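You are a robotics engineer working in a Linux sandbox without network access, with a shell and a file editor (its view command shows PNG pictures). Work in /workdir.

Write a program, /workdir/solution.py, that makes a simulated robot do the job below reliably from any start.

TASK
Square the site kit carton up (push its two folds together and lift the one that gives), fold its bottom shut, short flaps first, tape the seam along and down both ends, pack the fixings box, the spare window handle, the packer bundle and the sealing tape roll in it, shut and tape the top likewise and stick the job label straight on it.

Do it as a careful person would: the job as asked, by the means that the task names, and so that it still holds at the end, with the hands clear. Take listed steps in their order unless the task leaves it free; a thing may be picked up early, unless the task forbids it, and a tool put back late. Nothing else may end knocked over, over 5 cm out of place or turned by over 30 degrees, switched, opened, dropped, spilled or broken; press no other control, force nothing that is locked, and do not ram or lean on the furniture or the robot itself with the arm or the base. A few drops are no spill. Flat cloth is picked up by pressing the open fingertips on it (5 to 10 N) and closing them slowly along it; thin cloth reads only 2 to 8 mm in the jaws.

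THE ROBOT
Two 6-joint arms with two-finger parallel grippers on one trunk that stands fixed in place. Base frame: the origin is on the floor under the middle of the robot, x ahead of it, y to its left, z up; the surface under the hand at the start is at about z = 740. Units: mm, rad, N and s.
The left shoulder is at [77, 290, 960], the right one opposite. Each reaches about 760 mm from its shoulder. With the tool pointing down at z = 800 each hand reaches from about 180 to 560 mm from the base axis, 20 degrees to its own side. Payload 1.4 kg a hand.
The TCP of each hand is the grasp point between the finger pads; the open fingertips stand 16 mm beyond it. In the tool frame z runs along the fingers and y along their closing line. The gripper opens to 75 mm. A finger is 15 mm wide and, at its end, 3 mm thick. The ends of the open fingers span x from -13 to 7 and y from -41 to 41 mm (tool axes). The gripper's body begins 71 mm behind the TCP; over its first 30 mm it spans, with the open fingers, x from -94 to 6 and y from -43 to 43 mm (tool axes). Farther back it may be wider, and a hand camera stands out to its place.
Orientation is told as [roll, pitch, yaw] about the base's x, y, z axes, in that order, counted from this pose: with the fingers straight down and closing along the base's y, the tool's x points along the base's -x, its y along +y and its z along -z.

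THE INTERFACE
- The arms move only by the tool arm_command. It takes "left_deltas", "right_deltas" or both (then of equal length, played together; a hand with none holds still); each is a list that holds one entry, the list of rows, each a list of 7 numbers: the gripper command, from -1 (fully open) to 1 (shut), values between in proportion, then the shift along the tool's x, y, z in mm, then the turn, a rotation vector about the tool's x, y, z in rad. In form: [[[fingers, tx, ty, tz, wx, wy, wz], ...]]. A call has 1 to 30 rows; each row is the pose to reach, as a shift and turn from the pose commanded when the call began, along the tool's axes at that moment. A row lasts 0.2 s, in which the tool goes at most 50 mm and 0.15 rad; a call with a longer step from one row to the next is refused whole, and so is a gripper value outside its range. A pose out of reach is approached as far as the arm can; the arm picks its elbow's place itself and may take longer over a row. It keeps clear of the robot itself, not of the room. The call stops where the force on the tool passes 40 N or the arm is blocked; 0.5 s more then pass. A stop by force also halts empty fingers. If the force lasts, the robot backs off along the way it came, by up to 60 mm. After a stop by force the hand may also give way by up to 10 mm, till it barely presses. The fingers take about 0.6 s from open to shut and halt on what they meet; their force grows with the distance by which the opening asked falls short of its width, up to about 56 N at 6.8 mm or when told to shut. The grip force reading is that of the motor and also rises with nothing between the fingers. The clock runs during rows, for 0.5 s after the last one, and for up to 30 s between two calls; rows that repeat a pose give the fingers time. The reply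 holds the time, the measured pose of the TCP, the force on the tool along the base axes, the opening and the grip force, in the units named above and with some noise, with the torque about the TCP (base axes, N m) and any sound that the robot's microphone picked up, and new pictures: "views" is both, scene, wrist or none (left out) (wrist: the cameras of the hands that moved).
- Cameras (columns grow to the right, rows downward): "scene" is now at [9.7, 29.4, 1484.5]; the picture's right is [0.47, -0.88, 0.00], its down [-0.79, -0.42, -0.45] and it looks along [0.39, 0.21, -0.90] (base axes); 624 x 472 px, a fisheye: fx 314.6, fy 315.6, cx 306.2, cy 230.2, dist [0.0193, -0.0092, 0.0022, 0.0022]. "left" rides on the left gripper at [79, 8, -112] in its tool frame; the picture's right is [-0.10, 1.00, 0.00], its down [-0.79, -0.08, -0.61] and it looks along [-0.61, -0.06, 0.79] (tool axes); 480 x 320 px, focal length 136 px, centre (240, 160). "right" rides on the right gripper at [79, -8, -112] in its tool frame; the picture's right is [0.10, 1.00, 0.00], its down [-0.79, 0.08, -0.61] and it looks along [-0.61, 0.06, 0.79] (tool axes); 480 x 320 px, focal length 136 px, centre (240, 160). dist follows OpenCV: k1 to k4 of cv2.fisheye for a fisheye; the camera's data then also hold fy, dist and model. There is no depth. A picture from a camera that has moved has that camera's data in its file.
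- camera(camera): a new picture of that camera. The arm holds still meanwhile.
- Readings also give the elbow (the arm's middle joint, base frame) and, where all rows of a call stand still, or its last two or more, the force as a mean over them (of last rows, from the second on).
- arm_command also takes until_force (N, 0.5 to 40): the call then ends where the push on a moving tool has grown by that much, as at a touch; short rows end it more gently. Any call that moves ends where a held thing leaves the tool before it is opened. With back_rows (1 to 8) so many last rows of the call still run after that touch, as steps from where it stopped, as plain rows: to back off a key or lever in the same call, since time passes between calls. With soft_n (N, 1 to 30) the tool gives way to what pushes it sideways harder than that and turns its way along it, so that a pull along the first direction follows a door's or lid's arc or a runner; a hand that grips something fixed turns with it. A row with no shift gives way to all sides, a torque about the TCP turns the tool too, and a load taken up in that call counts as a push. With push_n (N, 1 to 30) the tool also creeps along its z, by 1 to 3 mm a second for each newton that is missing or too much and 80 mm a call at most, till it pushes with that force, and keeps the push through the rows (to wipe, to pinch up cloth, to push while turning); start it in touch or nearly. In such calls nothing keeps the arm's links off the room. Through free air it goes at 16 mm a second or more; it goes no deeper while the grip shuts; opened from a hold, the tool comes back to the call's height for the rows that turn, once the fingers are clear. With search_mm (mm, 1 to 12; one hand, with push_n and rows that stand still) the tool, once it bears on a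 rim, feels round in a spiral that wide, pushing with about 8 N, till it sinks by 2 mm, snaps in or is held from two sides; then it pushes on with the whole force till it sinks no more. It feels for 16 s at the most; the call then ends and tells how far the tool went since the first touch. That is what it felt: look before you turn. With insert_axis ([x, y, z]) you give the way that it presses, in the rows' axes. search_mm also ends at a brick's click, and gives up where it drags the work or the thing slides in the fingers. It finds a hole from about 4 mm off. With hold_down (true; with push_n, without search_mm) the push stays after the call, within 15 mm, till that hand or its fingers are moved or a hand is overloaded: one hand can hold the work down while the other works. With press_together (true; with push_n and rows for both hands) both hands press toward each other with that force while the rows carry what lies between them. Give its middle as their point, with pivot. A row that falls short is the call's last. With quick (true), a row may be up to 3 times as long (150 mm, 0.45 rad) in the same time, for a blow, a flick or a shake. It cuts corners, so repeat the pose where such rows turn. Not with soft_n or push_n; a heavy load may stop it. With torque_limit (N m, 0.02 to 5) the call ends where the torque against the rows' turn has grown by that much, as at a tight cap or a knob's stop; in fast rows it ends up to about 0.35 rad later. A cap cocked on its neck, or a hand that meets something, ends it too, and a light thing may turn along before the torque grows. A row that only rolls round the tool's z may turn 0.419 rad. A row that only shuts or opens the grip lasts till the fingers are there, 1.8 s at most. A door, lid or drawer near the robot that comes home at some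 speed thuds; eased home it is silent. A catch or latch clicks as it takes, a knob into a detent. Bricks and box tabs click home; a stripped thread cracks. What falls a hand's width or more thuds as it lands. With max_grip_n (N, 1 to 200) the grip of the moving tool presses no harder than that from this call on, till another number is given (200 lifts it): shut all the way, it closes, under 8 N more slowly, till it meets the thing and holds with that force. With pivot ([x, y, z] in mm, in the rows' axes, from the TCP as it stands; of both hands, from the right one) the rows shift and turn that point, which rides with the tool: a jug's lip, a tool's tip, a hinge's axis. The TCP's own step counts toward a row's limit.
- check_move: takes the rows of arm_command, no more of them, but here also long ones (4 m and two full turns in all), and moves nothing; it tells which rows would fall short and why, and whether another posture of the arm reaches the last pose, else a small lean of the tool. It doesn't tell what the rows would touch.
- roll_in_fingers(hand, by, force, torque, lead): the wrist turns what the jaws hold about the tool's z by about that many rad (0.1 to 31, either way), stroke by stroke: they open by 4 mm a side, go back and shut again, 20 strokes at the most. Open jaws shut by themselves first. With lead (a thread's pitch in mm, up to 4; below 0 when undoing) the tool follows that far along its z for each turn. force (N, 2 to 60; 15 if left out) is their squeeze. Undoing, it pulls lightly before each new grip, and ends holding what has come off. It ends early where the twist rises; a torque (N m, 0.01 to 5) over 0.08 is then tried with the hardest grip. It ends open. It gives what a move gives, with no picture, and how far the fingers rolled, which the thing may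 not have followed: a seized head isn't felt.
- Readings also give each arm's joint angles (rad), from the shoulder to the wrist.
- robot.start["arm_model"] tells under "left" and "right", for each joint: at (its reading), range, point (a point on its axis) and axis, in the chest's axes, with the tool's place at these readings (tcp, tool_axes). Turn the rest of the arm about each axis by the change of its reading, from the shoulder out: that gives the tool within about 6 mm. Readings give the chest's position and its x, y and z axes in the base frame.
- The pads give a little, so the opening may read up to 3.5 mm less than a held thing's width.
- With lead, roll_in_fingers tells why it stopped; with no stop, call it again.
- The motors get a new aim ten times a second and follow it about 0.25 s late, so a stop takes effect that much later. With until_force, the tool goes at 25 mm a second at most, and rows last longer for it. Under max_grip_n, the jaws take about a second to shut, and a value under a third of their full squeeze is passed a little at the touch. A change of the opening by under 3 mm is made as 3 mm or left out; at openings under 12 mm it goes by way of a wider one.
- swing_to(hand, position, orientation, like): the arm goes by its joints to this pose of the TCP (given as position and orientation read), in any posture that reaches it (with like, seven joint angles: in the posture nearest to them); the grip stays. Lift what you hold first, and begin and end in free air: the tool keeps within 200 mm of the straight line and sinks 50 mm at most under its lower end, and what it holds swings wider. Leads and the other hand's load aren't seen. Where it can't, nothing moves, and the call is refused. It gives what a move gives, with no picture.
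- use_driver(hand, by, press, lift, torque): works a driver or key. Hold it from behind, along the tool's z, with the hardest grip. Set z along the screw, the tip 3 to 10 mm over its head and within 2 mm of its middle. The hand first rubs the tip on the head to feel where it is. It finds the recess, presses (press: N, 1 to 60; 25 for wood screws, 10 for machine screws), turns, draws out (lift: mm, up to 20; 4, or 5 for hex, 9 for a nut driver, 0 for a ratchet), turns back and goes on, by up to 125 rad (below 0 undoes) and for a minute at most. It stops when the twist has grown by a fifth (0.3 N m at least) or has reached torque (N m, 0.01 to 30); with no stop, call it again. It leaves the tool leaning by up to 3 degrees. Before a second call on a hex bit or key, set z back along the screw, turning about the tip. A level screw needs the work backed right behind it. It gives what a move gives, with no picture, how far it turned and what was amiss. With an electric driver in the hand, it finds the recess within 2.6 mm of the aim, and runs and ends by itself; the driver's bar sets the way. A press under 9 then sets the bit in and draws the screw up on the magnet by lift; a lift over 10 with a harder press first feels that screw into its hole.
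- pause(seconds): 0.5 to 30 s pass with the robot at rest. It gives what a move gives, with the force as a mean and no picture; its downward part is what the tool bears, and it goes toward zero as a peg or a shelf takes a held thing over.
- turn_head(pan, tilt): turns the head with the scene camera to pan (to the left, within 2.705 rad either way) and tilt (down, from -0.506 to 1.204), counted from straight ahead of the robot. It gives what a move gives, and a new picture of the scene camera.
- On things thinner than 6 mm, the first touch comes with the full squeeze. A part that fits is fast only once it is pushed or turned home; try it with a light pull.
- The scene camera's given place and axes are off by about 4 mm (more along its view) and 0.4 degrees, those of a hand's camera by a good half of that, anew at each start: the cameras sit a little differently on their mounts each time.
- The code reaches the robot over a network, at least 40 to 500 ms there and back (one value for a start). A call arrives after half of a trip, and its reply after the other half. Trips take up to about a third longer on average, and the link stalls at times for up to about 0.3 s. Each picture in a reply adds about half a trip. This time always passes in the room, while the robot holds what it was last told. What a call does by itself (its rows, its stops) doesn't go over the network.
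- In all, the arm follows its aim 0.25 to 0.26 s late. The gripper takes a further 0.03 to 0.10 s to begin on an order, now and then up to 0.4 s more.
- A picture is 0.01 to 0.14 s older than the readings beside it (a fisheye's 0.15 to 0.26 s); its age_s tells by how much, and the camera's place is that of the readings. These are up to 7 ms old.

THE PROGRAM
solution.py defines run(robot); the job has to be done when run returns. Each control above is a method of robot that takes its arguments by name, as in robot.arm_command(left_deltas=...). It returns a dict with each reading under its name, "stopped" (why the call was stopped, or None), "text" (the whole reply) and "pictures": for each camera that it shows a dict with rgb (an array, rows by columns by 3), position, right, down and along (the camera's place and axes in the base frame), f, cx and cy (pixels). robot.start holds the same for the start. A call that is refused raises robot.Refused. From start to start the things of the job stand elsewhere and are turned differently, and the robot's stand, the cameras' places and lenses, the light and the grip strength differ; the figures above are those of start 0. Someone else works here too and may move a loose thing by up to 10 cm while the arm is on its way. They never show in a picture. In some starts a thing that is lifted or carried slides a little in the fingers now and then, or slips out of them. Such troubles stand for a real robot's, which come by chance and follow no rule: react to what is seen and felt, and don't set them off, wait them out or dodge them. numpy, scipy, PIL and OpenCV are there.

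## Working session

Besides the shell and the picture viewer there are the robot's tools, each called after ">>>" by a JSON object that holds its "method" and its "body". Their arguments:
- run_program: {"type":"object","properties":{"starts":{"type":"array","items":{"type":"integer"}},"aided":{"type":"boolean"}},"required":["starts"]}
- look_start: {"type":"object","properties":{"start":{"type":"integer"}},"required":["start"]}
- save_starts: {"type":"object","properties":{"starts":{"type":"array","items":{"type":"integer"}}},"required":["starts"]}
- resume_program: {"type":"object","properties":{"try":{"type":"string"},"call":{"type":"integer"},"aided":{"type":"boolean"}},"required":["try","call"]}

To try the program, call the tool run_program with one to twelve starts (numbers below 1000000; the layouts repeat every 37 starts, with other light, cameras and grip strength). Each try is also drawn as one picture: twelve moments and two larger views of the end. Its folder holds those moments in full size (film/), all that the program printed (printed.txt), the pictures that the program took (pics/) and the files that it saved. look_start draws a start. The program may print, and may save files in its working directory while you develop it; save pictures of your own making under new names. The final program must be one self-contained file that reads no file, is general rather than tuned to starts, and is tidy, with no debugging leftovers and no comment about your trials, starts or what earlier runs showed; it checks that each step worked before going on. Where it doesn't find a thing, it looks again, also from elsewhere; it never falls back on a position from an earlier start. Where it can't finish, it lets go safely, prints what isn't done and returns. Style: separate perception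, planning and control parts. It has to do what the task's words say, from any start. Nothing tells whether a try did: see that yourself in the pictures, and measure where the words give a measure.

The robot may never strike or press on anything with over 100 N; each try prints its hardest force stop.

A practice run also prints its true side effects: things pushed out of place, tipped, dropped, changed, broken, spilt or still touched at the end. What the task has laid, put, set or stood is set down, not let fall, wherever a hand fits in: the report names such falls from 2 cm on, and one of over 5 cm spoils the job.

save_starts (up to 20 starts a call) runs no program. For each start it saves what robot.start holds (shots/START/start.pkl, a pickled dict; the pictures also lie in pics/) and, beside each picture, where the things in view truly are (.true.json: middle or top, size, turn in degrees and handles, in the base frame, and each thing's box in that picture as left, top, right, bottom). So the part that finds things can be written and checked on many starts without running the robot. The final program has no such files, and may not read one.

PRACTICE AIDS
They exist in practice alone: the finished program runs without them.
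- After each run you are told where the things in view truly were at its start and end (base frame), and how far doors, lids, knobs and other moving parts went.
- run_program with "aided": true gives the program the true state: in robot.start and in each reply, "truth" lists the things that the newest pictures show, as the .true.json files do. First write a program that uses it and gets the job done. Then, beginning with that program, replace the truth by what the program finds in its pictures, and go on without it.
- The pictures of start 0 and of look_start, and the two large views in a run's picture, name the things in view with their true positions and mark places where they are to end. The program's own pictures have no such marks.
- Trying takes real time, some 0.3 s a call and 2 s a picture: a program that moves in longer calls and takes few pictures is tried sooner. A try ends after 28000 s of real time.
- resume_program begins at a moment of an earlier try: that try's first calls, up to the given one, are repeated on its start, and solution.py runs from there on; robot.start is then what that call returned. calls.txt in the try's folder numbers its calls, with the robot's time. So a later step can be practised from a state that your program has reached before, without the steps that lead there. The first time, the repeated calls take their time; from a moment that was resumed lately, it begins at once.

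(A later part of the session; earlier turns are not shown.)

```bash
cd /workdir && cat prog/70_job.py
```

```text
# --------------------------------------------------------------------------------------
# The job
# --------------------------------------------------------------------------------------

Held = namedtuple("Held", "thing grasp")  # the thing as it lay before it was picked up


class Workshop:
    """Keeps track of the things, and handles them: it looks, plans, moves and checks."""

    def __init__(self, robot):
        self.arms = Arms(robot)
        self.eyes = Eyes(robot, self.arms)
        self.skills = Skills(self.arms)
        self.bench = None
        self.things = {}  # what lies or stands on the bench, by name
        self.held = {}  # by hand
        self.maybe = []  # what else the carton may have become
        self.lost = []  # things that have slipped or been moved, and are yet to be found
        self.homes = {}  # where each thing was first picked up, by name
        self.packed = []

    @property
    def plan(self):
        return Planner(self.bench, self.things)

    def others(self, *names):
        return [thing for name, thing in self.things.items() if name not in names]

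    def boxes(self, *names):
        return boxes_of(self.others(*names)) + bench_top()

    def seek(self, expected, picture, anywhere=False):
        """Finds a thing: as it should be, near there, in other shapes, anywhere on the bench, and
        with the head turned. The farther it has to go, the less it asks of the fit."""
        def tries():
            if not anywhere:
                yield 0.78, find(picture, expected, others, 0)
                yield 0.76, find(picture, shapes, others, 130, kind in GRIPS)
            for pan, enough in ((None, 0.62), (0.3, 0.5), (-0.6, 0.5)):
                yield enough, find(self.eyes.head(pan) if pan else picture, middle, others, 660, True)

        kind, best = expected[0].kind, Choice(0.0, None)
        shapes = expected if anywhere else expected + reshaped(expected[-1])
        others = self.others(kind.name)
        middle = [thing.moved(thing.spot._replace(x=self.bench.spot.x - 80, y=self.bench.spot.y))
                  for thing in shapes]
        for enough, found in tries():
            best = max(best, found, key=lambda choice: choice.merit)
            if best.merit >= enough - 0.15 * (kind in GRIPS):
                break
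        return best.option_or(f"the {kind.name} is not seen")

    def survey(self):
        for hand in SIDE:
            self.arms.swing(hand, resting(hand))
        self.bench = self.eyes.find_bench()
        picture = self.eyes.head()
        back = Thing(LEAFLET, self.bench.spot._replace(x=self.bench.spot.x + BENCH_DEPTH / 3))
        self.things[LEAFLET.name] = search(picture, back, [], 250, LEAFLET.yaws)[0]
        for kind in (LYING, GUN, FEEDER, *CONTENTS):
            unplaced = Thing(kind, self.bench.spot, (2.0,) if kind is LYING else ())
            self.things[kind.name] = self.seek([unplaced], picture, anywhere=True)
        if slots_favour(picture, self.things["carton"]) < 0:
            self.things["carton"] = turned_round(self.things["carton"])

    def calibrate(self):
        for hand in SIDE:
            sightings = []
            for pose in viewpoints(hand):
                self.arms.travel(hand, pose, self.boxes())
                sightings.append(self.eyes.sighting(hand))
            self.arms.rest(self.boxes())
            calibration, fit = fit_hand(hand, sightings, [self.bench, *self.others()])
            note('cal',hand,fit.support,fit.points,fit.values[:6]*1000,fit.values[6:9])
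            expect(fit.support > 0.4, f"the {hand} hand's pictures do not agree with the head's")
            self.arms.calibration[hand] = calibration

    def look(self, name="carton"):
        """Finds one thing for sure and the others as far as they show, with the arms out of sight."""
        self.arms.rest(self.boxes())
        picture = self.eyes.head()
        expected = [self.things["carton"], *self.maybe]
        carton = self.seek(expected, picture)
        if carton.kind is LYING and (is_flat(carton) or is_square(carton)) and all(
                abs(wrap(carton.spot.yaw - thing.spot.yaw)) > 90 for thing in expected):
            carton = turned_round(carton)
        self.things["carton"], self.maybe = carton, []
        while self.lost:
            self.find_again(self.lost[-1], picture)
            self.lost.pop()
        for thing in self.others("carton", LEAFLET.name):
            others = self.others(thing.kind.name)
            found, fit = refine([picture], thing, others)
            if thing.kind.name == name:
                found = self.seek([thing], picture)
            elif fit.points < 30 or fit.support < 0.6:
                found = fit.points >= 30 and find(picture, [thing], others, 130, True).option
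            self.things[thing.kind.name] = found or thing
        note('look',[(n[:4],np.array(t.spot).round().tolist()) for n,t in self.things.items()])
        return self.things[name]

    def find_again(self, thing, picture):
        """A thing that was lost over the open carton and doesn't lie beside it is in it."""
        carton = self.things["carton"]
        if carton.kind is UPRIGHT and thing.kind in CONTENTS and gap_on_bench(*(
                each.boxes()[0] for each in (carton, thing))) < 0:
            beside = find(picture, [thing], self.others(thing.kind.name), 220, True)
            if beside.merit < 0.65:
                self.packed.append(thing.kind)
                return
        self.things[thing.kind.name] = self.seek([thing], picture)

    def confirm(self, thing, hand=None):
        """Checks that a thing has not been moved while the hands came. With a hand's camera,
        it gives the thing as that hand has to meet it."""
        others = self.others(thing.kind.name)
        if hand:
            found, fit = refine([self.eyes.wrist(hand)], thing, others)
            note('confirm',thing.kind.name,hand,np.array(found.spot)-thing.spot,fit.support,fit.points)
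            if fits(fit) and apart(found.spot, thing.spot) < 18:
                return found
        if has_moved(self.eyes.head(), thing, others) or hand and fit.support < 0.3 and fit.points > 30:
            if thing.kind.name != "carton":
                self.lost.append(thing)
            raise Trouble(f"the {thing.kind.name} has been moved")
        return thing

    def track(self, carton, leeway=0.0):
        """Where the carton is that the hands hold shut, if it is seen to have slid by over a leeway."""
        picture, shut = self.eyes.head(), [carton._replace(angles=SHUT)]
        found = first_good((find(picture, shut, self.others("carton"), radius) for radius in (0, 50)), 0.7)
        if found.merit > 0.7 and not near(found.option.spot, carton.spot, leeway, leeway / 3):
            note('slid',np.array(found.option.spot)-carton.spot)
            self.things["carton"] = carton = carton.moved(found.option.spot)
        return carton

    def approach(self, aims, opening=0.0):
        self.arms.fingers(**dict.fromkeys(aims, opening))
        for hand, aim in aims.items():
            self.arms.travel(hand, aim.pose, self.boxes())

    def take(self, hand, thing, grasp):
        self.approach({hand: Aim(above(compose(thing.frame, grasp), HOVER))}, jaws_for(thing.kind, grasp))
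        thing = self.confirm(thing, hand)
        self.skills.grip(hand, thing, grasp)
        self.homes.setdefault(thing.kind.name, thing.spot)
        return thing

    def pick(self, hand, thing, grasp):
        self.held[hand] = Held(self.take(hand, thing, grasp), grasp)
        del self.things[thing.kind.name]
        self.skills.lift(hand, HOVER)
        expect(self.skills.holds(hand), f"the {thing.kind.name} has slipped")

    def put(self, hand, target):
        thing, grasp = self.held[hand]
        pose = compose(target, grasp)
        self.arms.travel(hand, above(pose, 45), self.boxes())
        self.skills.set_down(hand, pose, 45)
        self.things[thing.kind.name] = thing.moved(spot_of(target))
        del self.held[hand]

    def move_thing(self, way):
        """Carries out a drag or a transfer. The gun would swing in a leaning grip, so then it is slid."""
        name = way.thing.kind.name
        if isinstance(way, Drag):
            self.approach({press.hand: pressing_on(press, way.thing.spot, 40) for press in way.presses})
            self.confirm(way.thing)
            self.things[name] = way.thing.moved(way.spot)
            self.maybe = [way.thing] if name == "carton" else []
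            self.skills.drag(way)
        elif way.thing.kind is GUN and lean_of(way.grasp) > 0.1:
            gun = self.take(way.hand, way.thing, way.grasp)
            self.things[name] = gun.moved(spot_of(way.target))
            self.skills.slide(way.hand, gun, way.grasp, spot_of(way.target))
        else:
            self.pick(way.hand, way.thing, way.grasp)
            self.put(way.hand, way.target)

    def shift(self, choice):
        hold, landed = choice.option_or("no hold is found for the carton")
        note('shift',choice.merit,np.array(landed.spot),hold[-2:])
        carton = self.things["carton"]
        if isinstance(hold, FlapHold):
            self.approach({"left": by_the_flap(hold, 0, 55)}, 44.0)
        else:
            self.approach({hand: beside(hand, hold) for hand in SIDE})
        self.confirm(carton)
        self.things["carton"], self.maybe = landed, [carton]
        if isinstance(hold, FlapHold):
            self.skills.move_by_the_flap(hold)
        else:
            self.skills.shift(hold)

    def bring(self, spot_for):
        """Carries the standing carton until it is where a planner's method wants it."""
        for _ in range(5):
            carton = self.look()
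            spot = spot_for(self.plan, carton)
            if spot == carton.spot:
                return carton
            self.shift(self.plan.carry(carton, spot))
        raise Trouble("the carton does not get to its place")

    def withdraw(self):
        """Stops pushing, puts back what the hands hold, and takes them clear of wherever the carton may be."""
        self.arms.relax()
        boxes = boxes_of(self.others() + self.maybe)
        for hand in list(self.held):
            if not self.skills.holds(hand):
                thing, grasp = self.held.pop(hand)
                self.arms.load[hand] = NOTHING
                self.lost.append(thing.moved(spot_of(compose(self.arms.pose(hand), seen_from(grasp, BASE)))))
        for hand in SIDE:
            if hand not in self.held and 1 < self.arms.opening(hand) and self.arms.asked[hand] == 0:
                self.arms.fingers(**{hand: min(self.arms.opening(hand) + 20, WIDE_OPEN)})
                self.arms.load[hand] = NOTHING
            if gap_to_boxes(self.arms.balls(hand), boxes) < 12:
                self.arms.back_off(hand)
        for hand in sorted(SIDE, key=self.held.__contains__):
            if hand in self.held:
                self.put(hand, self.held[hand].thing.frame)
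            self.arms.rest(self.boxes() + boxes_of(self.maybe), [hand])


class Job(Workshop):
    """The steps of the job. Each starts from what it sees, so that it can be tried again."""

    def __init__(self, robot):
        super().__init__(robot)
        self.pinch = None  # how the label is held

    def prepare(self):
        self.survey()
        self.calibrate()

    def make_room(self):
        for _ in range(10):
            self.look()
            way = self.plan.clearing()
            if way is None:
                return
            self.move_thing(way)

    def square(self):
        for _ in range(7):
            lying = self.look()
            spot = self.plan.squaring_spot(lying) if lying.kind is LYING else lying.spot
            if spot != lying.spot:
                self.move_thing(self.plan.drag(lying, spot).option_or("the carton can't be dragged"))
            elif is_square(lying):
                return lying
            else:
                self.approach({hand: before_fold(hand, lying) for hand in SIDE})
                self.confirm(lying)
                self.things["carton"], self.maybe = lying._replace(angles=(90.0,)), [lying]
                self.skills.open_up(lying)
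        raise Trouble("the carton does not stay square")

    def turn_bottom_up(self):
        for _ in range(4):
            carton = self.square()
            if carton.kind is UPSIDE_DOWN:
                return
            self.shift(self.plan.stand_up(carton))
        raise Trouble("the carton does not stand up")

    def turn_upright(self):
        for _ in range(7):
            carton = self.look()
            if carton.kind is UPRIGHT:
                return
            self.shift(self.plan.tip_upright(carton) if carton.kind is ON_END else self.plan.tip_on_end(carton))
        raise Trouble("the carton does not turn over")

    def fold_short_flaps(self):
        carton = self.bring(Planner.folding_spot)
        self.approach({hand: on_short_flap(hand, carton, 0, gap=22) for hand in SIDE})
        carton = self.confirm(carton)
        self.maybe = [carton._replace(angles=(85.0, 85.0, *carton.angles[2:]))]
        angles = np.linspace(0, OVERBEND[carton.kind], 13)
        expect(self.skills.bend_flaps(on_short_flap, carton, angles, 30), "the short flaps do not go down")
        self.things["carton"] = self.maybe.pop()

    def crease(self, carton, side):
        def start():
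            return carton.angles[2 if side > 0 else 3]

        crease = self.plan.crease(carton, side).option_or("a long flap is out of reach")
        self.approach({crease.hand: creasing(crease, carton, start(), 55)}, 44.0)
        carton = self.confirm(carton)
        rests = (CREASE_REST, carton.angles[3]) if side > 0 else (carton.angles[2], CREASE_REST)
        self.things["carton"] = carton._replace(angles=(*carton.angles[:2], *rests))
        self.skills.crease(crease, carton, start())

    def fold_long_flaps(self):
        if min(self.look().angles[:2]) < 70:
            self.fold_short_flaps()
        carton = self.bring(Planner.taping_spot)
        for side in uncreased(carton):
            self.crease(carton, side)
            carton = self.look()
        start = min(carton.angles[2:])
        self.approach({hand: on_long_flap(hand, carton, start, gap=25) for hand in SIDE})
        carton = self.confirm(carton)
        if not self.skills.bend_flaps(on_long_flap, carton, np.linspace(start, 90, 7), 10):
            self.things["carton"] = carton._replace(angles=(60.0, 60.0, *carton.angles[2:]))
            raise Trouble("the long flaps do not go down")
        self.things["carton"] = carton._replace(angles=(88.0, 88.0, LONG_FLAP_REST, LONG_FLAP_REST))

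    def lay_gun_to_hand(self):
        for enough in (0.8, 0.5, 0.5, 0.2):
            gun = self.look(GUN.name)
            if self.plan.to_hand(gun) > enough:
                return gun
            self.move_thing(self.plan.gun_to_hand().option_or("the tape gun is out of reach"))
        raise Trouble("the tape gun can't be laid to hand")

    def taped(self):
        carton = self.look()
        seam, end = tape_share(self.eyes.head(), carton)
        note('taped',seam,end,np.array(carton.angles))
        return min(carton.angles) > 75 and seam > 0.8 and end > 0.5

    def tape(self):
        if not self.taped():
            self.run_the_gun_over()
            self.withdraw()
            expect(self.taped(), "the tape does not lie along the seam and down the end")

    def run_the_gun_over(self):
        self.lay_gun_to_hand()
        carton = self.bring(Planner.taping_spot)
        self.pick("right", self.things[GUN.name], TAPING_GRASP)
        self.approach({"left": astride_seam(carton, 70)}, WIDE_OPEN)
        carton = self.confirm(carton)
        expect(self.skills.hold_shut(carton, astride_seam) < 20, "the flaps do not stay down")
        carton = self.track(carton)
        taping = Taping(self.arms, carton)
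        taping.find_carton(self.boxes())
        taping.up_the_far_end()
        taping.over_the_far_edge()
        self.skills.follow({"left": [astride_seam(carton, 0), astride_seam(carton, 35)]})
        self.arms.fingers(left=0.0)
        self.skills.follow({"left": [beside_seam(carton, 45)]}, 12)
        self.skills.hold_shut(carton, beside_seam)
        taping.carton = carton = self.track(carton, 8)
        taping.along_the_seam()
        taping.down_the_near_end()
        self.things["carton"], self.maybe = carton._replace(angles=SHUT), [carton]
        expect(taping.cut(), "the tape is not cut")
        self.skills.follow({"left": [beside_seam(carton), beside_seam(carton, 50)]})
        self.arms.rest(self.boxes(), ["left"])

    def pack(self, kind):
        for _ in range(4):
            carton = self.look() if self.packed else self.bring(Planner.packing_spot)
            if kind in self.packed:
                return
            self.look(kind.name)
            way = self.plan.packing(kind)
            if way.target.p[2] == TABLE:
                self.move_thing(way)
                continue
            self.pick(way.hand, way.thing, way.grasp)
            height = OVER_FLAPS - way.target.p[2]
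            self.arms.travel(way.hand, above(compose(way.target, way.grasp), height), self.boxes())
            frame, berth = self.confirm(carton).frame, seen_from(carton.frame, way.target)
            self.skills.set_down(way.hand, compose(compose(frame, berth), way.grasp), height,
                                 BERTHS[kind].aside * frame.R[:, 1])
            del self.held[way.hand]
            self.packed.append(kind)
            return
        raise Trouble(f"the {kind.name} can't be brought into reach")

    def put_gun_back(self):
        for _ in range(3):
            gun = self.look(GUN.name)
            if near(gun.spot, self.homes[GUN.name], 32, 18):
                return
            self.move_thing(self.plan.gun_home(self.homes[GUN.name]).option_or("the tape gun's place is out of reach"))
        raise Trouble("the tape gun is not back in its place")

    def take_label(self):
        carton = self.bring(Planner.labelling_spot)
        pinch = self.plan.labelling(carton).option_or("the label is out of reach")
        feeder = self.look(FEEDER.name)
        self.approach({pinch.hand: pinching(pinch, label_frame(feeder), *LABEL_PEEL[0], back=50)}, 32.0)
        frame = label_frame(self.confirm(feeder))
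        self.skills.peel_label(pinch, frame)
        self.approach({pinch.hand: pinching(pinch, compose(rim(carton), pinch.place), *LABEL_LAY[0])})
        left_behind = find_label(self.eyes.head(), frame)[1]
        note('feeder',left_behind.support,left_behind.points)
        expect(left_behind.points < 20 or left_behind.support < 0.6, "the label has stayed on its feeder")
        self.pinch = pinch

    def lay_label(self):
        """The other hand presses the label's far part on before the fingers let its end go."""
        pinch, carton = self.pinch, self.things["carton"]
        if self.arms.asked[pinch.hand] > 0:
            return
        if self.arms.at_rest(pinch.hand):
            carton = self.look()
            self.approach({pinch.hand: pinching(pinch, compose(rim(carton), pinch.place), *LABEL_LAY[0])})
        target, other = compose(rim(self.confirm(carton)), pinch.place), OTHER[pinch.hand]
        for way in LABEL_LAY:
            self.arms.settle(pinch.hand, pinching(pinch, target, *way), 2, step=4)
        self.approach({other: on_label(other, carton, target, 35, 50)})
        self.skills.press_label(other, carton, target, 35)
        self.skills.let_label_go(pinch, target)
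        self.skills.follow({other: [on_label(other, carton, target, 35, 50)]})

    def label_on(self, carton):
        target = compose(rim(carton), self.pinch.place)
        label, fit = find_label(self.eyes.head(), target)
        note('label',np.array(label.spot)-spot_of(target),fit.support,fit.points)
        expect(fits(fit), "the label is not seen on the carton")
        return pose_of(label.spot, target.p[2])

    def press_label_on(self):
        carton, hand = self.look(), OTHER[self.pinch.hand]
        label = self.label_on(carton)
        self.approach({hand: on_label(hand, carton, label, 48, 50)})
        for x in range(48, -49, -16):
            self.skills.press_label(hand, carton, label, x)
            self.skills.follow({hand: [on_label(hand, carton, label, x, 22)]})
        carton = self.look()
        skew = wrap(spot_of(self.label_on(carton)).yaw - carton.spot.yaw, 180)
        if abs(skew) > 6:
            print(f"The label has stuck {abs(skew):.0f} degrees askew.")

    def steps(self):
        shutting = (("fold the {} short flaps", self.fold_short_flaps),
                    ("fold the {} long flaps", self.fold_long_flaps), ("tape the {}", self.tape))
        return [("find the things", self.prepare),
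                ("make room", self.make_room),
                ("square the carton up", self.square),
                ("turn its bottom up", self.turn_bottom_up),
                *((what.format("bottom"), step) for what, step in shutting),
                ("turn it upright", self.turn_upright),
                *(("pack the " + kind.name, functools.partial(self.pack, kind)) for kind in CONTENTS),
                *((what.format("top"), step) for what, step in shutting),
                ("put the tape gun back", self.put_gun_back),
                ("take the label", self.take_label),
                ("lay it on the carton", self.lay_label),
                ("press it on", self.press_label_on)]

    def attempt(self, step, patience=4):
        """Runs a step, and after a trouble takes the hands clear and runs it again. What has only
        slipped is picked up again more often."""
        troubles = []
        while True:
            try:
                if troubles:
                    self.withdraw()
                return step()
            except (Trouble, self.arms.robot.Refused) as trouble:
                say('TROUBLE',trouble)
                troubles.append(0.4 if re.search("left the tool|has slipped", str(trouble)) else 1.0)
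                if sum(troubles) > patience:
                    raise Trouble(str(trouble)) from None

    def leave(self):
        """Leaves an unfinished job as tidy as it can be left."""
        for step in (self.withdraw, self.put_gun_back) if GUN.name in self.homes else (self.withdraw,):
            with contextlib.suppress(Trouble):
                self.attempt(step, 1)


def run(robot):
    job = Job(robot)
    steps = job.steps()
    for n, (_, step) in enumerate(steps):
        try:
            job.attempt(step)
        except Trouble as trouble:
            job.leave()
            print(f"Stopped because {trouble}. Not done:", "; ".join(name for name, _ in steps[n:]))
            return
    print("The carton is packed, taped and labelled.")
```

```bash
cd /workdir && cat prog/60_control.py && cat prog/65_skills.py
```

```text
# --------------------------------------------------------------------------------------
# Control
# --------------------------------------------------------------------------------------

Load = namedtuple("Load", "weight centre balls")  # what a hand carries, in its tool's axes
NOTHING = Load(0.0, np.zeros(3), np.zeros((0, 4)))
Shortfall = namedtuple("Shortfall", "row why mm rad")


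def expect(holds, complaint):
    if not holds:
        raise Trouble(complaint)


def paced(start, goal, step, turn):
    """Rows that take the hands from some poses to others, in steps and turns no longer than these."""
    count = math.ceil(max(max(np.linalg.norm(goal[hand].p - start[hand].p) / step,
                              np.linalg.norm(turn_between(start[hand].R, goal[hand].R)) / turn, 1)
                          for hand in goal))
    return [{hand: blend(start[hand], goal[hand], n / count) for hand in goal} for n in range(1, count + 1)]


def shortfalls(reply):
    found = {hand: re.search(r"row (\d+): ([^;]*); short by ([\d.]+) mm and ([\d.]+) rad", str(reply[key]))
             for hand in SIDE for key in reply if f"{hand} hand out of reach" in key}
    return {hand: Shortfall(int(match[1]), match[2], float(match[3]), float(match[4]))
            for hand, match in found.items() if match}


def stopped_at(start, goal, short):
    """Where a hand is left on its way from one row to the next."""
    whole = np.linalg.norm(goal.p - start.p) + 200 * np.linalg.norm(turn_between(start.R, goal.R))
    return blend(goal, start, min(1.0, (short.mm + 200 * short.rad) / max(whole, 1.0)))


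class Arms:
    """Moves the hands to true poses, making up for their errors and for their softness."""

    def __init__(self, robot):
        self.robot = robot
        self.reply = robot.start
        self.calibration = {hand: Calibration.of(np.zeros(15)) for hand in SIDE}
        self.told = {hand: self.read(hand) for hand in SIDE}
        self.asked = {hand: min(self.opening(hand), WIDE_OPEN) for hand in SIDE}
        self.load = dict.fromkeys(SIDE, NOTHING)
        self.trim = {hand: np.zeros(3) for hand in SIDE}
        self.unsure = set(SIDE)  # hands whose commanded pose is not known exactly
        self.heard = ""

    def read(self, hand):
        turn = Rotation.from_euler("xyz", self.reply[hand + "_orientation"]).as_matrix()
        return Pose(np.array(self.reply[hand + "_position"], float), turn @ TOOL_DOWN)

    def opening(self, hand):
        return float(self.reply[hand + "_opening"])

    def joints(self, hand):
        return inverse(hand, self.read(hand))

    def pose(self, hand):
        return self.calibration[hand].tool(hand, self.joints(hand))

    def tip(self, hand):
        return point(self.pose(hand), *FINGERTIP)

    def on_tool(self, hand):
        return np.vstack([self.load[hand].balls, hand_balls(max(self.opening(hand), 0.0))])

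    def balls(self, hand):
        return arm_balls(hand, inverse(hand, self.pose(hand)), self.on_tool(hand))

    def sag(self, hand, pose):
        weight, centre, _ = self.load[hand]
        return give(hand, inverse(hand, pose), point(pose, *centre)) @ (weight * UP)

    def felt(self, hand, at):
        """The force that the tool puts on something at a point, from how its joints give way."""
        pose = self.pose(hand)
        bent = inverse(hand, self.told[hand]) - self.joints(hand) - self.sag(hand, pose)
        return np.linalg.lstsq(give(hand, inverse(hand, pose), at) / FRICTION[:, None],
                               bent / FRICTION, rcond=None)[0]

    def order(self, hand, aim):
        """The pose to command for an aim. If it lay too far off, the arm would count as blocked."""
        q = self.calibration[hand].readings(hand, Pose(aim.pose.p + self.trim[hand], aim.pose.R))
        bend = give(hand, inverse(hand, aim.pose), aim.point) @ aim.force
        lag = np.linalg.norm(forward(hand, q + bend).p - forward(hand, q).p)
        bend *= min(1.0, (45 + 4.2 * np.linalg.norm(aim.force)) / max(lag, 1.0))
        return forward(hand, within_limits(q + self.sag(hand, aim.pose) + bend))

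    def row(self, hand, pose):
        p, R = self.told[hand]
        return [1 - 2 * self.asked[hand] / WIDE_OPEN, *(R.T @ (pose.p - p)).tolist(),
                *turn_between(R, pose.R).tolist()]

    def play(self, rows, **options):
        """A row that falls short ends its call. If that is by little, the rest are played on."""
        while rows:
            rows = [dict(self.told), *paced(self.told, rows[0], 48.0, 0.145), *rows[1:]]
            self.reply = self.robot.arm_command(**options, **{
                hand + "_deltas": [[self.row(hand, row[hand]) for row in rows[1:31]]] for hand in rows[1]})
            self.heard += " " + str(self.reply.get("heard") or "")
            if self.reply["stopped"]:
                self.told, self.unsure = {hand: self.read(hand) for hand in SIDE}, set(SIDE)
                raise Trouble(self.reply["stopped"])
            shorts = shortfalls(self.reply)
            last = min((short.row for short in shorts.values()), default=len(rows[1:31]))
            self.told.update(rows[last])
            for hand, short in shorts.items():
                note('short',hand,short)
                self.told[hand] = stopped_at(rows[last - 1][hand], rows[last][hand], short)
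                self.unsure.add(hand)
            for hand, short in shorts.items():
                expect(short.mm < 20 and short.rad < 0.1, f"the {hand} hand falls short ({short.why})")
            rows = rows[last + 1:]

    def move(self, step=20.0, turn=0.1, stay=0, **paths):
        """Takes each hand through its list of aims, in straight lines and in step with the other."""
        last, rows = self.told, []
        for k in range(max(len(path) for path in paths.values())):
            goal = {hand: self.order(hand, path[min(k, len(path) - 1)]) for hand, path in paths.items()}
            rows += [{hand: reachable(hand, pose) for hand, pose in row.items()}
                     for row in paced(last, goal, step, turn)]
            last = goal
        self.play(rows + rows[-1:] * stay)

    def reached(self, hand, aim):
        """Where the point of the tool is that the aim is about."""
        return point(self.pose(hand), *aim.pose.R.T @ (aim.point - aim.pose.p))

    def settle(self, hand, aim, tries=4, tolerance=1.5, against=None, step=6.0):
        """Goes to an aim and trims out what friction leaves, but not along the way it pushes."""
        against = unit(aim.force) if aim.force.any() else against
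        for _ in range(tries):
            self.move(step, 0.05, 1, **{hand: [aim]})
            miss = aim.point - self.reached(hand, aim)
            if against is not None:
                miss -= (miss @ against) * against
            if np.linalg.norm(miss) < tolerance:
                break
            self.trim[hand] = np.clip(self.trim[hand] + np.clip(0.6 * miss, -6, 6), -25, 25)
        return self.reached(hand, aim)

    def feel(self, hand, aim, way, far, step=4.0):
        """Steps from an aim along a way until the tool, once under way, no longer follows.
        Gives where that is."""
        last, gains = self.reached(hand, aim), []
        for distance in np.arange(8, far + 20, step):
            here = self.settle(hand, aim.shifted(distance * way), 1, 0.0, way)
            gains.append((here - last) @ way / step)
            if max(gains[-2:]) < 0.3 and max(gains) > 0.6:
                return here
            last = here
        raise Trouble(f"the {hand} hand feels nothing where it should")

    def wait(self, seconds):
        self.reply = self.robot.pause(seconds=seconds)

    def relax(self):
        """Stops pushing."""
        for hand in SIDE:
            self.trim[hand] = np.zeros(3)
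        self.move(8.0, **{hand: [Aim(self.pose(hand))] for hand in SIDE})

    def back_off(self, hand):
        """Draws a hand back along its fingers and a little up, as far as it can go."""
        p, R = self.pose(hand)
        with contextlib.suppress(Trouble):
            self.move(8.0, **{hand: [Aim(Pose(p + up * UP - back * R[:, 2], R)) for up, back in ((15, 5), (20, 45))]})

    def fingers(self, force=200.0, **openings):
        if any(abs(self.asked[hand] - opening) > 1 for hand, opening in openings.items()):
            self.asked.update(openings)
            self.play([{hand: self.told[hand] for hand in openings}] * 7, max_grip_n=force)

    def travel(self, hand, goal, boxes):
        """Goes by the joints to a pose, keeping clear of the boxes and of the other arm."""
        self.trim[hand] = np.zeros(3)
        if hand in self.unsure:
            with contextlib.suppress(self.robot.Refused):
                self.swing(hand, self.pose(hand))
        here = within_limits(inverse(hand, self.pose(hand)))
        way = route(hand, here, within_limits(inverse(hand, goal)), self.on_tool(hand), boxes,
                    self.balls(OTHER[hand]))
        if way is None:
            raise Trouble(f"the {hand} hand finds no free way")
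        path = []
        for q in way:
            count = int(np.abs(q - here).max() / 0.11) + 2
            shares = [*np.linspace(0, 1, count + 1)[1:-1], 1 - 0.4 / count, 1]
            path += [Aim(forward(hand, here + (q - here) * share)) for share in shares]
            here = q
        self.move(25.0 if self.load[hand].weight else 45.0, 0.14, 1, **{hand: path})

    def swing(self, hand, goal):
        """Lets the robot find the way, which also makes the commanded pose known exactly."""
        pose = self.order(hand, Aim(goal))
        self.reply = self.robot.swing_to(
            hand=hand, position=pose.p.tolist(), like=np.insert(inverse(hand, pose), 2, 0.0).tolist(),
            orientation=Rotation.from_matrix(pose.R @ TOOL_DOWN).as_euler("xyz").tolist())
        self.told[hand] = pose
        self.unsure.discard(hand)

    def at_rest(self, hand):
        return np.linalg.norm(self.pose(hand).p - resting(hand).p) < 40

    def rest(self, boxes, hands=tuple(SIDE)):
        for hand in hands:
            if not self.at_rest(hand):
                self.travel(hand, resting(hand), boxes)


class Eyes:
    """Takes pictures, with the cameras' places set right."""

    AHEAD = -0.12

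    def __init__(self, robot, arms):
        self.robot, self.arms = robot, arms
        self.tints, self.pan, self.head_error, self.bench = {}, None, BASE, None

    def take(self, name):
        data = self.robot.camera(camera=name)["pictures"][name]
        camera = Camera.of(data)
        balls = np.vstack([self.arms.balls(hand) for hand in SIDE])
        given = camera.pose
        if name in SIDE:
            camera.pose = compose(compose(self.arms.pose(name), seen_from(self.arms.read(name), given)),
                                  self.arms.calibration[name].mount)
        away = np.linalg.norm(balls[:, :3] - camera.pose.p, axis=1) > balls[:, 3] + 60
        picture = Picture(data["rgb"], camera, balls[away], self.tints.get(name), self.bench)
        self.tints[name] = picture.tint
        return picture, given

    def wrist(self, hand):
        return self.take(hand)[0]

    def sighting(self, hand):
        picture, given = self.take(hand)
        return picture, self.arms.joints(hand), seen_from(self.arms.read(hand), given)

    def head(self, pan=AHEAD):
        if pan != self.pan:
            self.robot.turn_head(pan=pan, tilt=1.05)
            self.pan = pan
        picture, given = self.take("scene")
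        picture.camera = picture.camera.at(compose(given, self.head_error))
        return picture

    def find_bench(self):
        """Finds the bench, and by it the head camera's error."""
        self.head_error, self.bench = BASE, None
        for pan in (self.AHEAD, -0.5, 0.3):
            picture = self.head(pan)
            given = picture.camera.pose
            bench, fit = fit_bench(picture)
            if fits(fit):
                self.head_error, self.bench = seen_from(given, picture.camera.pose), bench
                return bench
        raise Trouble("the bench is not seen")


class Skills:
    """The motions that touch things. Each begins with the hands at its first aims, in free air."""

    def __init__(self, arms):
        self.arms = arms

    def miss(self, paths):
        """How far the worse hand is from the end of its path."""
        return max(np.linalg.norm(self.arms.reached(hand, path[-1]) - path[-1].point)
                   for hand, path in paths.items())

    def follow(self, paths, step=6.0, stay=0):
        self.arms.move(step, 0.06, stay, **paths)
        note('follow',{h:(self.arms.reached(h,p[-1])-p[-1].point).round().tolist() for h,p in paths.items()})
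        return self.miss(paths)

    def holds(self, hand):
        return self.arms.asked[hand] == 0 and self.arms.opening(hand) > 9

    def grip(self, hand, thing, grasp):
        arms, grip, pose = self.arms, GRIPS[thing.kind], compose(thing.frame, grasp)
        for height, tries in ((50, 1), (43, 1), (36, 1), (22, 1), (10, 1), (0, 2)):
            over = arms.settle(hand, Aim(above(pose, height)), tries, tries - 1.0, step=8)[2] - pose.p[2] - height
            expect(height > 10 or over < 11, f"the fingers land on the {thing.kind.name}")
        arms.fingers(grip.force, **{hand: 0.0})
        note('grip',thing.kind.name,arms.opening(hand),arms.pose(hand).p-pose.p)
        expect(self.holds(hand) and arms.opening(hand) < grip.width + 12 + 10 * lean_of(grasp),
               f"the {thing.kind.name} is not in the jaws")
        middle = seen_from(grasp, Pose(np.array([15.0 * (thing.kind is GUN), 0, 15]), np.eye(3))).p
        arms.load[hand] = Load(grip.weight, middle, carried(thing, grasp))

    def lift(self, hand, height):
        pose = self.arms.pose(hand)
        self.arms.move(6.0, stay=1, **{hand: [Aim(raised(pose, 15))]})
        self.arms.move(12.0, stay=1, **{hand: [Aim(above(pose, height))]})

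    def slide(self, hand, thing, grasp, spot):
        """Moves a gripped thing along the bench, which bears half of its weight."""
        arms = self.arms
        arms.load[hand] = arms.load[hand]._replace(weight=arms.load[hand].weight / 2)
        path = [Aim(compose(pose_of(between(thing.spot, spot, share)), grasp)) for share in np.linspace(0, 1, 9)]
        self.follow({hand: path}, 8, 1)
        arms.settle(hand, path[-1], 6, 4.0, UP)
        arms.load[hand] = NOTHING
        arms.trim[hand] = np.zeros(3)
        arms.move(4.0, stay=1, **{hand: [Aim(arms.pose(hand))]})
        arms.fingers(**{hand: jaws_for(thing.kind, grasp)})
        arms.move(10.0, **{hand: [Aim(above(arms.pose(hand), HOVER))]})

    def lower(self, hand, pose, height):
        """Lowers a held thing to a pose and hands its weight over. Gives how far it stays above."""
        arms, load = self.arms, self.arms.load[hand]
        arms.settle(hand, Aim(above(pose, height)), 3)
        arms.trim[hand][2] = 0.0
        arms.settle(hand, Aim(raised(pose, 12)), 2, step=10, against=UP)
< truncated lines 318-319 >
...own in (1, 3, 6):
            over = arms.settle(hand, Aim(pose, -down * UP), 1, step=4)[2] - pose.p[2]
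            if over < 3:
                break
        arms.load[hand] = load
        return over

    def set_down(self, hand, pose, height, aside=(0, 0, 0)):
        """From a height above the pose, and a step aside each time that something is in the way."""
        arms = self.arms
        for n, leeway in enumerate((14, 14, 44)):
            place = Pose(pose.p + n * np.array(aside), pose.R)
            if self.lower(hand, place, height) < leeway:
                break
            note('caught',arms.pose(hand).p-pose.p)
        else:
            arms.move(10.0, **{hand: [Aim(above(place, height))]})
            raise Trouble(f"what the {hand} hand holds does not go down")
        note('set',arms.opening(hand),arms.pose(hand).p-pose.p)
        arms.fingers(**{hand: arms.opening(hand) + (8 if height > HOVER else 18)})
        arms.load[hand] = NOTHING
        arms.move(10.0, **{hand: [Aim(above(place, height))]})

    def drag(self, drag):
        def paths(spots, up=0.0, down=0.0):
            return {press.hand: [pressing_on(press, spot, up, down) for spot in spots] for press in drag.presses}

        start, down = drag.thing.spot, 7.0 if is_flat(drag.thing) else 4.0
        self.follow(paths([start], 6))
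        self.follow(paths([start], 0, down), stay=1)
        self.follow(paths([between(start, drag.spot, share) for share in np.linspace(0, 1, 9)], 0, down), 8)
        for _ in range(2):
            for hand, (aim,) in paths([drag.spot]).items():
                self.arms.trim[hand] += np.clip(aim.point - self.arms.reached(hand, aim), -15, 15) * (1, 1, 0)
            self.follow(paths([drag.spot], 0, down), stay=1)
        self.arms.trim = {hand: np.zeros(3) for hand in SIDE}
        self.follow(paths([drag.spot], 0, down))
        self.follow(paths([drag.spot], 40), 10)

    def push_folds_together(self, frame):
        """Gives the places, in the flat carton's frame, where the fingertips meet its folds."""
        def tips():
            return {hand: seen_from(frame, Pose(self.arms.tip(hand), frame.R)).p for hand in SIDE}

        def at(places, out, push, down):
            return {hand: [at_fold(hand, frame, places[hand] - SIDE[hand] * out * X, push, down)] for hand in SIDE}

        self.follow(at({hand: fold + 2 * UP for hand, fold in FLAT_FOLDS.items()}, 18, 0, 3), 8)
        self.follow(at({hand: FLAT_FOLDS[hand] + tip * UP for hand, tip in tips().items()}, -10, 3, 1.5), 4)
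        met = tips()
        note('folds',met)
        expect(abs(met["right"][0] - met["left"][0] - LENGTH - WIDTH - 8) < 22, "the fingertips miss the folds")
        self.follow({hand: [opening_up(hand, frame, met[hand], 0)] for hand in SIDE}, 5)
        return tips()

    def open_up(self, lying):
        """Lifts the fold that gives, and takes it past square because the card springs back.
        Till its new creases give way the carton rises like a plank, and is pushed harder."""
        def through(first, last, harder=0.0):
            self.follow(both(lambda hand, angle: opening_up(hand, frame, starts[hand], angle, harder),
                             np.linspace(first, last, 2 + int(abs(last - first) / 5))), stay=2 * (last < 70))

        def flat():
            note('span',np.linalg.norm(self.arms.tip("right") - self.arms.tip("left")))
            return np.linalg.norm(self.arms.tip("right") - self.arms.tip("left")) > LENGTH + WIDTH - 22

        frame, angle = lying.frame, lying.angles[0]
        starts = FLAT_FOLDS
        if is_flat(lying):
            starts = self.push_folds_together(frame)
            through(0, 60)
            angle = 60
            for harder in (3, 7, 11, 15, 19):
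                if not flat():
                    break
                through(68, 68, harder)
            if flat():
                through(60, 0)
                raise Trouble("the carton stays flat")
        through(angle, 100)
        through(100, 143)
        self.arms.wait(8)
        back = [opening_up("right", frame, starts["right"], angle) for angle in (130, 110, 100)]
        self.follow({"right": back[:2] + [Aim(raised(back[2].pose, 55))]}, 10)

    def reach_flap(self, hand, before, at):
        for aim in (before, at):
            self.arms.settle(hand, Aim(aim.pose), 3)

    def pinch_flap(self, hand):
        self.arms.fingers(25.0, **{hand: 0.0})
        note('pinch',self.arms.opening(hand))
        expect(1 < self.arms.opening(hand) < 15, "the flap is not in the jaws")

    def crease(self, crease, carton, start):
        def path(angles, down):
            return {crease.hand: [creasing(crease, carton, angle, 0, down) for angle in angles]}

        self.reach_flap(crease.hand, creasing(crease, carton, start, 50), creasing(crease, carton, start))
        self.pinch_flap(crease.hand)
        self.follow(path([start], 6), 4, 1)
        self.follow(path(np.linspace(start, CREASED, 9), 6), 4, 5)
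        self.follow(path(np.linspace(CREASED, CREASE_REST, 5), 4), 5)
        self.follow(path([CREASE_REST], 0), 5)
        self.arms.fingers(**{crease.hand: 40.0})
        self.follow({crease.hand: [creasing(crease, carton, CREASE_REST, 60)]}, 8)

    def move_by_the_flap(self, hold):
        """Slanted jaws would break the flap's crease, so they first lift it into line with them."""
        def path(first, last, count):
            return {"left": [by_the_flap(hold, share, 0, CARTON_WEIGHT * np.clip(min(10 * share - 2, 8 - 10 * share), 0, 1))
                             for share in np.linspace(first, last, count)]}

        arms, in_line = self.arms, 0.0
        self.reach_flap("left", by_the_flap(hold, 0, 50), by_the_flap(hold, 0))
        for lifted in range(7, hold.slant - 8, 7):
            arms.fingers(25.0, left=10 + 0.7 * (hold.slant + 7 - lifted))
            arms.trim["left"][2] = max(arms.trim["left"][2], 6)
            in_line = np.interp(lifted, 90 - np.array(TIPPED[1]), TIPPED[0])
            arms.settle("left", by_the_flap(hold, in_line), 3, 5.0)
            note('cage',lifted,arms.opening('left'),arms.pose('left').p-by_the_flap(hold,in_line).pose.p)
        self.pinch_flap("left")
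        arms.trim["left"] /= 2
        self.follow(path(in_line, 1, 21), 8, 2)
        self.arms.fingers(left=40.0)
        self.follow({"left": [by_the_flap(hold, 1, 60)]}, 8)

    def shift(self, hold):
        """Takes the carton between the fingertips and sets it down where the hold ends."""
        def spread():
            return np.linalg.norm(self.arms.tip("left") - self.arms.tip("right")) - 2 * hold.half

        self.follow(both(lambda hand, force: swinging(hand, hold, 0, force), (0, SQUEEZE)), 5, 1)
        for first, last in ((0, 0.3), (0.3, 0.7), (0.7, 1)):
            note('spread',spread())
            expect(abs(spread()) < 25, "the carton is not between the fingertips")
            self.follow(both(lambda hand, share: swinging(hand, hold, share, SQUEEZE),
                             np.linspace(first, last, 7)), 8, 2 * (last > 0.5))
        self.follow({hand: [swinging(hand, hold, 1), beside(hand, hold, True)] for hand in SIDE})

    def bend_flaps(self, on_flap, carton, angles, seconds):
        """Takes a pair of flaps through some angles, each hand pushing square on its flap and as
        hard as that needs, and keeps them so while the creases set. Tells whether they went all the way."""
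        def reached(hand, angle):
            tip = self.arms.reached(hand, on_flap(hand, carton, angle))
            return min(angle + np.arange(-30, 16),
                       key=lambda tried: np.linalg.norm(on_flap(hand, carton, tried).point - tip))

        pushes, bent, back = dict.fromkeys(SIDE, 2.5), dict.fromkeys(SIDE, angles[0]), []
        for angle in angles:
            for _ in range(6):
                self.follow({hand: [on_flap(hand, carton, angle)._replace(
                    force=on_flap(hand, carton, min(bent[hand], angle), pushes[hand]).force)] for hand in SIDE}, 4, 1)
                for hand in SIDE:
                    bent[hand] = reached(hand, angle)
                    pushes[hand] = np.clip(pushes[hand] + np.clip((angle - bent[hand]) / 7, -1.5, 1.5), 1.5, 10)
                note('bend',angle,np.array(list(pushes.values())),np.array([angle-bent[h] for h in SIDE]))
                if angle - min(bent.values()) < 6:
                    break
            back.insert(0, angle - 10)
            astray = self.miss(both(lambda hand, angle: on_flap(hand, carton, angle), [angle])) > 24
            if astray:
                break
        else:
            self.arms.wait(seconds)
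        self.follow(both(lambda hand, angle: on_flap(hand, carton, angle, gap=18),
                         [angle for angle in back if angle > 0.25 * back[0]] or [0]), 8)
        return not astray

    def hold_shut(self, carton, hold):
        self.follow({"left": [hold(carton, 20, 4), hold(carton, 0, 18)]}, stay=1)
        return self.arms.reached("left", hold(carton))[2] - hold(carton).point[2]

    def peel_label(self, pinch, frame):
        """Jaws that meet more than the label have caught the feeder's lip, and take it shorter."""
        arms, hand = self.arms, pinch.hand
        arms.settle(hand, pinching(pinch, frame, *LABEL_PEEL[0], back=35), 3)
        for back in (0, 7, 14):
            arms.fingers(**{hand: 32.0})
            arms.settle(hand, pinching(pinch, frame, *LABEL_PEEL[0], back=back), 3)
            arms.fingers(**{hand: 0.0})
            note('label pinch',arms.opening(hand))
            if arms.opening(hand) < 1.5:
                return self.follow({hand: [pinching(pinch, frame, *way, back=back) for way in LABEL_PEEL]}, 4)
        raise Trouble("the jaws catch the label's feeder")

    def press_label(self, hand, carton, label, x):
        """From above and in one spot, because wiping would drag the carton."""
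        self.follow({hand: [on_label(hand, carton, label, x, 22)]}, 10, 1)
        self.follow({hand: [on_label(hand, carton, label, x, 0, 6)]}, stay=2)

    def let_label_go(self, pinch, target):
        self.arms.fingers(**{pinch.hand: 8.0})
        self.follow({pinch.hand: [pinching(pinch, target, *LABEL_LAY[-1], back=55)]}, 3)


class Taping:
    """Runs the gun's roller over a carton. Where its faces are is felt with the gun itself."""

    END, TOP = TO_END + ROLLER_RADIUS, CARD + ROLLER_RADIUS  # where the roller's middle runs
    PRESS = 7.0
    YIELD = 1.25  # how far the roller reads to be past a wall, in mm for each newton of the push

    def __init__(self, arms, carton):
        self.arms, self.carton = arms, carton
        self.error = np.zeros(3)

    def aim(self, x, y, z, slope, force=NO_FORCE):
        return with_roller(self.carton, self.error + (x, y, self.TOP + z), slope, force)

    def go(self, x, z, slope, force=NO_FORCE, y=0.0, tries=1):
        aim = self.aim(x, y, z, slope, force)
        here = self.arms.settle("right", aim, tries, 2.0 if tries > 1 else 0.0)
        miss = (here - aim.point) @ rim(self.carton).R
        note('tape',np.array([x,y,z,slope]),force,'miss',rim(self.carton).R.T@(here-aim.point),'F',rim(self.carton).R.T@self.arms.felt('right',here),self.arms.reply.get('heard') or '')
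        return miss

    def feel(self, x, z, slope, way, y=0.0, gap=20.0):
        """Finds the face that the roller should meet at a place, coming along a way."""
        start, R = np.array([x, y, z]) - gap * way, rim(self.carton).R
        self.go(start[0], start[2], slope, y=start[1], tries=3)
        met = self.arms.feel("right", self.aim(*start, slope), R @ way, gap + 25)
        error = (met - self.aim(x, y, z, slope).point) @ R @ way
        note('felt',way,error)
        self.error += error * way

    def lean(self, x, z, slope, way, forces):
        for force in forces:
            self.go(x, z, slope, force * way)

    def find_carton(self, boxes):
        slope, side = slope_at_side(self.carton), -TO_SIDE - ROLLER[2]
        self.arms.travel("right", (self.aim(80, side - 30, 20, slope) if slope else self.aim(85, 0, 45, 85)).pose, boxes)
        if slope:
            self.feel(80, -40, slope, Y, side, 25)
            self.error -= 2 * Y
            self.go(80, -40, slope, y=side - 20)
            self.go(80, 30, slope, y=side - 20)
        self.feel(85, 0, 85, -UP)
        self.go(85, 15, 85)
        self.go(self.END + 25, 15, 85)
        self.feel(self.END, -60, 88, -X, gap=25)

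    def up_the_far_end(self):
        for press in (self.PRESS, self.PRESS + 2):
            self.arms.heard = ""
            self.lean(self.END, -60, 88, -X, (2, 4.5, press))
            for z in (-50, -40, -32, -25, -20):
                miss = self.go(self.END, z, 88, -press * X)
            self.error[0] += miss[0] + self.YIELD * press
            self.lean(self.END, -20, 88, -X, (3, 0))
            if "rip" in self.arms.heard:
                break
            self.go(self.END + 12, -60, 88, tries=2)
        else:
            raise Trouble("the tape does not take hold")

    def over_the_far_edge(self):
        """The roller has to bear close to the edge, and starts again farther in if it runs off."""
        def bears(x, press):
            ahead, _, up = self.go(x, 0, 85, press * np.array([-0.06, 0, -1]))
            return x + ahead < self.END - 13 and up > -8

        self.go(self.END + 4, 4, 86)
        for x in self.END - np.array([22, 27, 33]):
            self.go(x, 4, 85, tries=4)
            if all(bears(x, press) for press in (2, 4, 5.5, self.PRESS)):
                return self.along_the_seam((36, 50))
            self.arms.trim["right"] = np.zeros(3)
            self.go(self.END + 6, 0, 85)
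            self.go(self.END + 6, 14, 85)
        raise Trouble("the roller runs off the carton's edge")

    def along_the_seam(self, distances=(70, 95, 120, 145, 170, 195, 212, 223, 229)):
        for distance in distances:
            self.go(self.END - distance, 0, seam_slope(self.END - distance), -self.PRESS * UP)

    def down_the_near_end(self):
        x, slope = self.END - 229, seam_slope(-self.END)
        self.error[2] += self.arms.reached("right", self.aim(x, 0, 0, slope))[2] - self.aim(x, 0, 0, slope).point[2]
        self.lean(x, 0, slope, -UP, (3, 0))
        self.go(-self.END - 11, 2, slope)
        self.feel(-self.END, -20, slope, X)
        self.lean(-self.END, -21, slope, X, (1.5, 3, 5, self.PRESS))
        for z in (-30, -40, -50, -60):
            self.go(-self.END, z, slope, self.PRESS * X)

    def cut(self):
        """Tilts the blade into the tape."""
        self.arms.heard = ""
        for slope in range(48, 74, 5):
            self.go(-self.END, -60, slope, 5 * X)
            if "snap" in self.arms.heard:
                break
        self.lean(-self.END, -60, slope, X, (2, 0))
        self.go(-self.END - 30, -50, 50)
        with contextlib.suppress(Trouble):
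            self.go(-self.END - 30, -50, 50, y=-70)
        return "snap" in self.arms.heard
```

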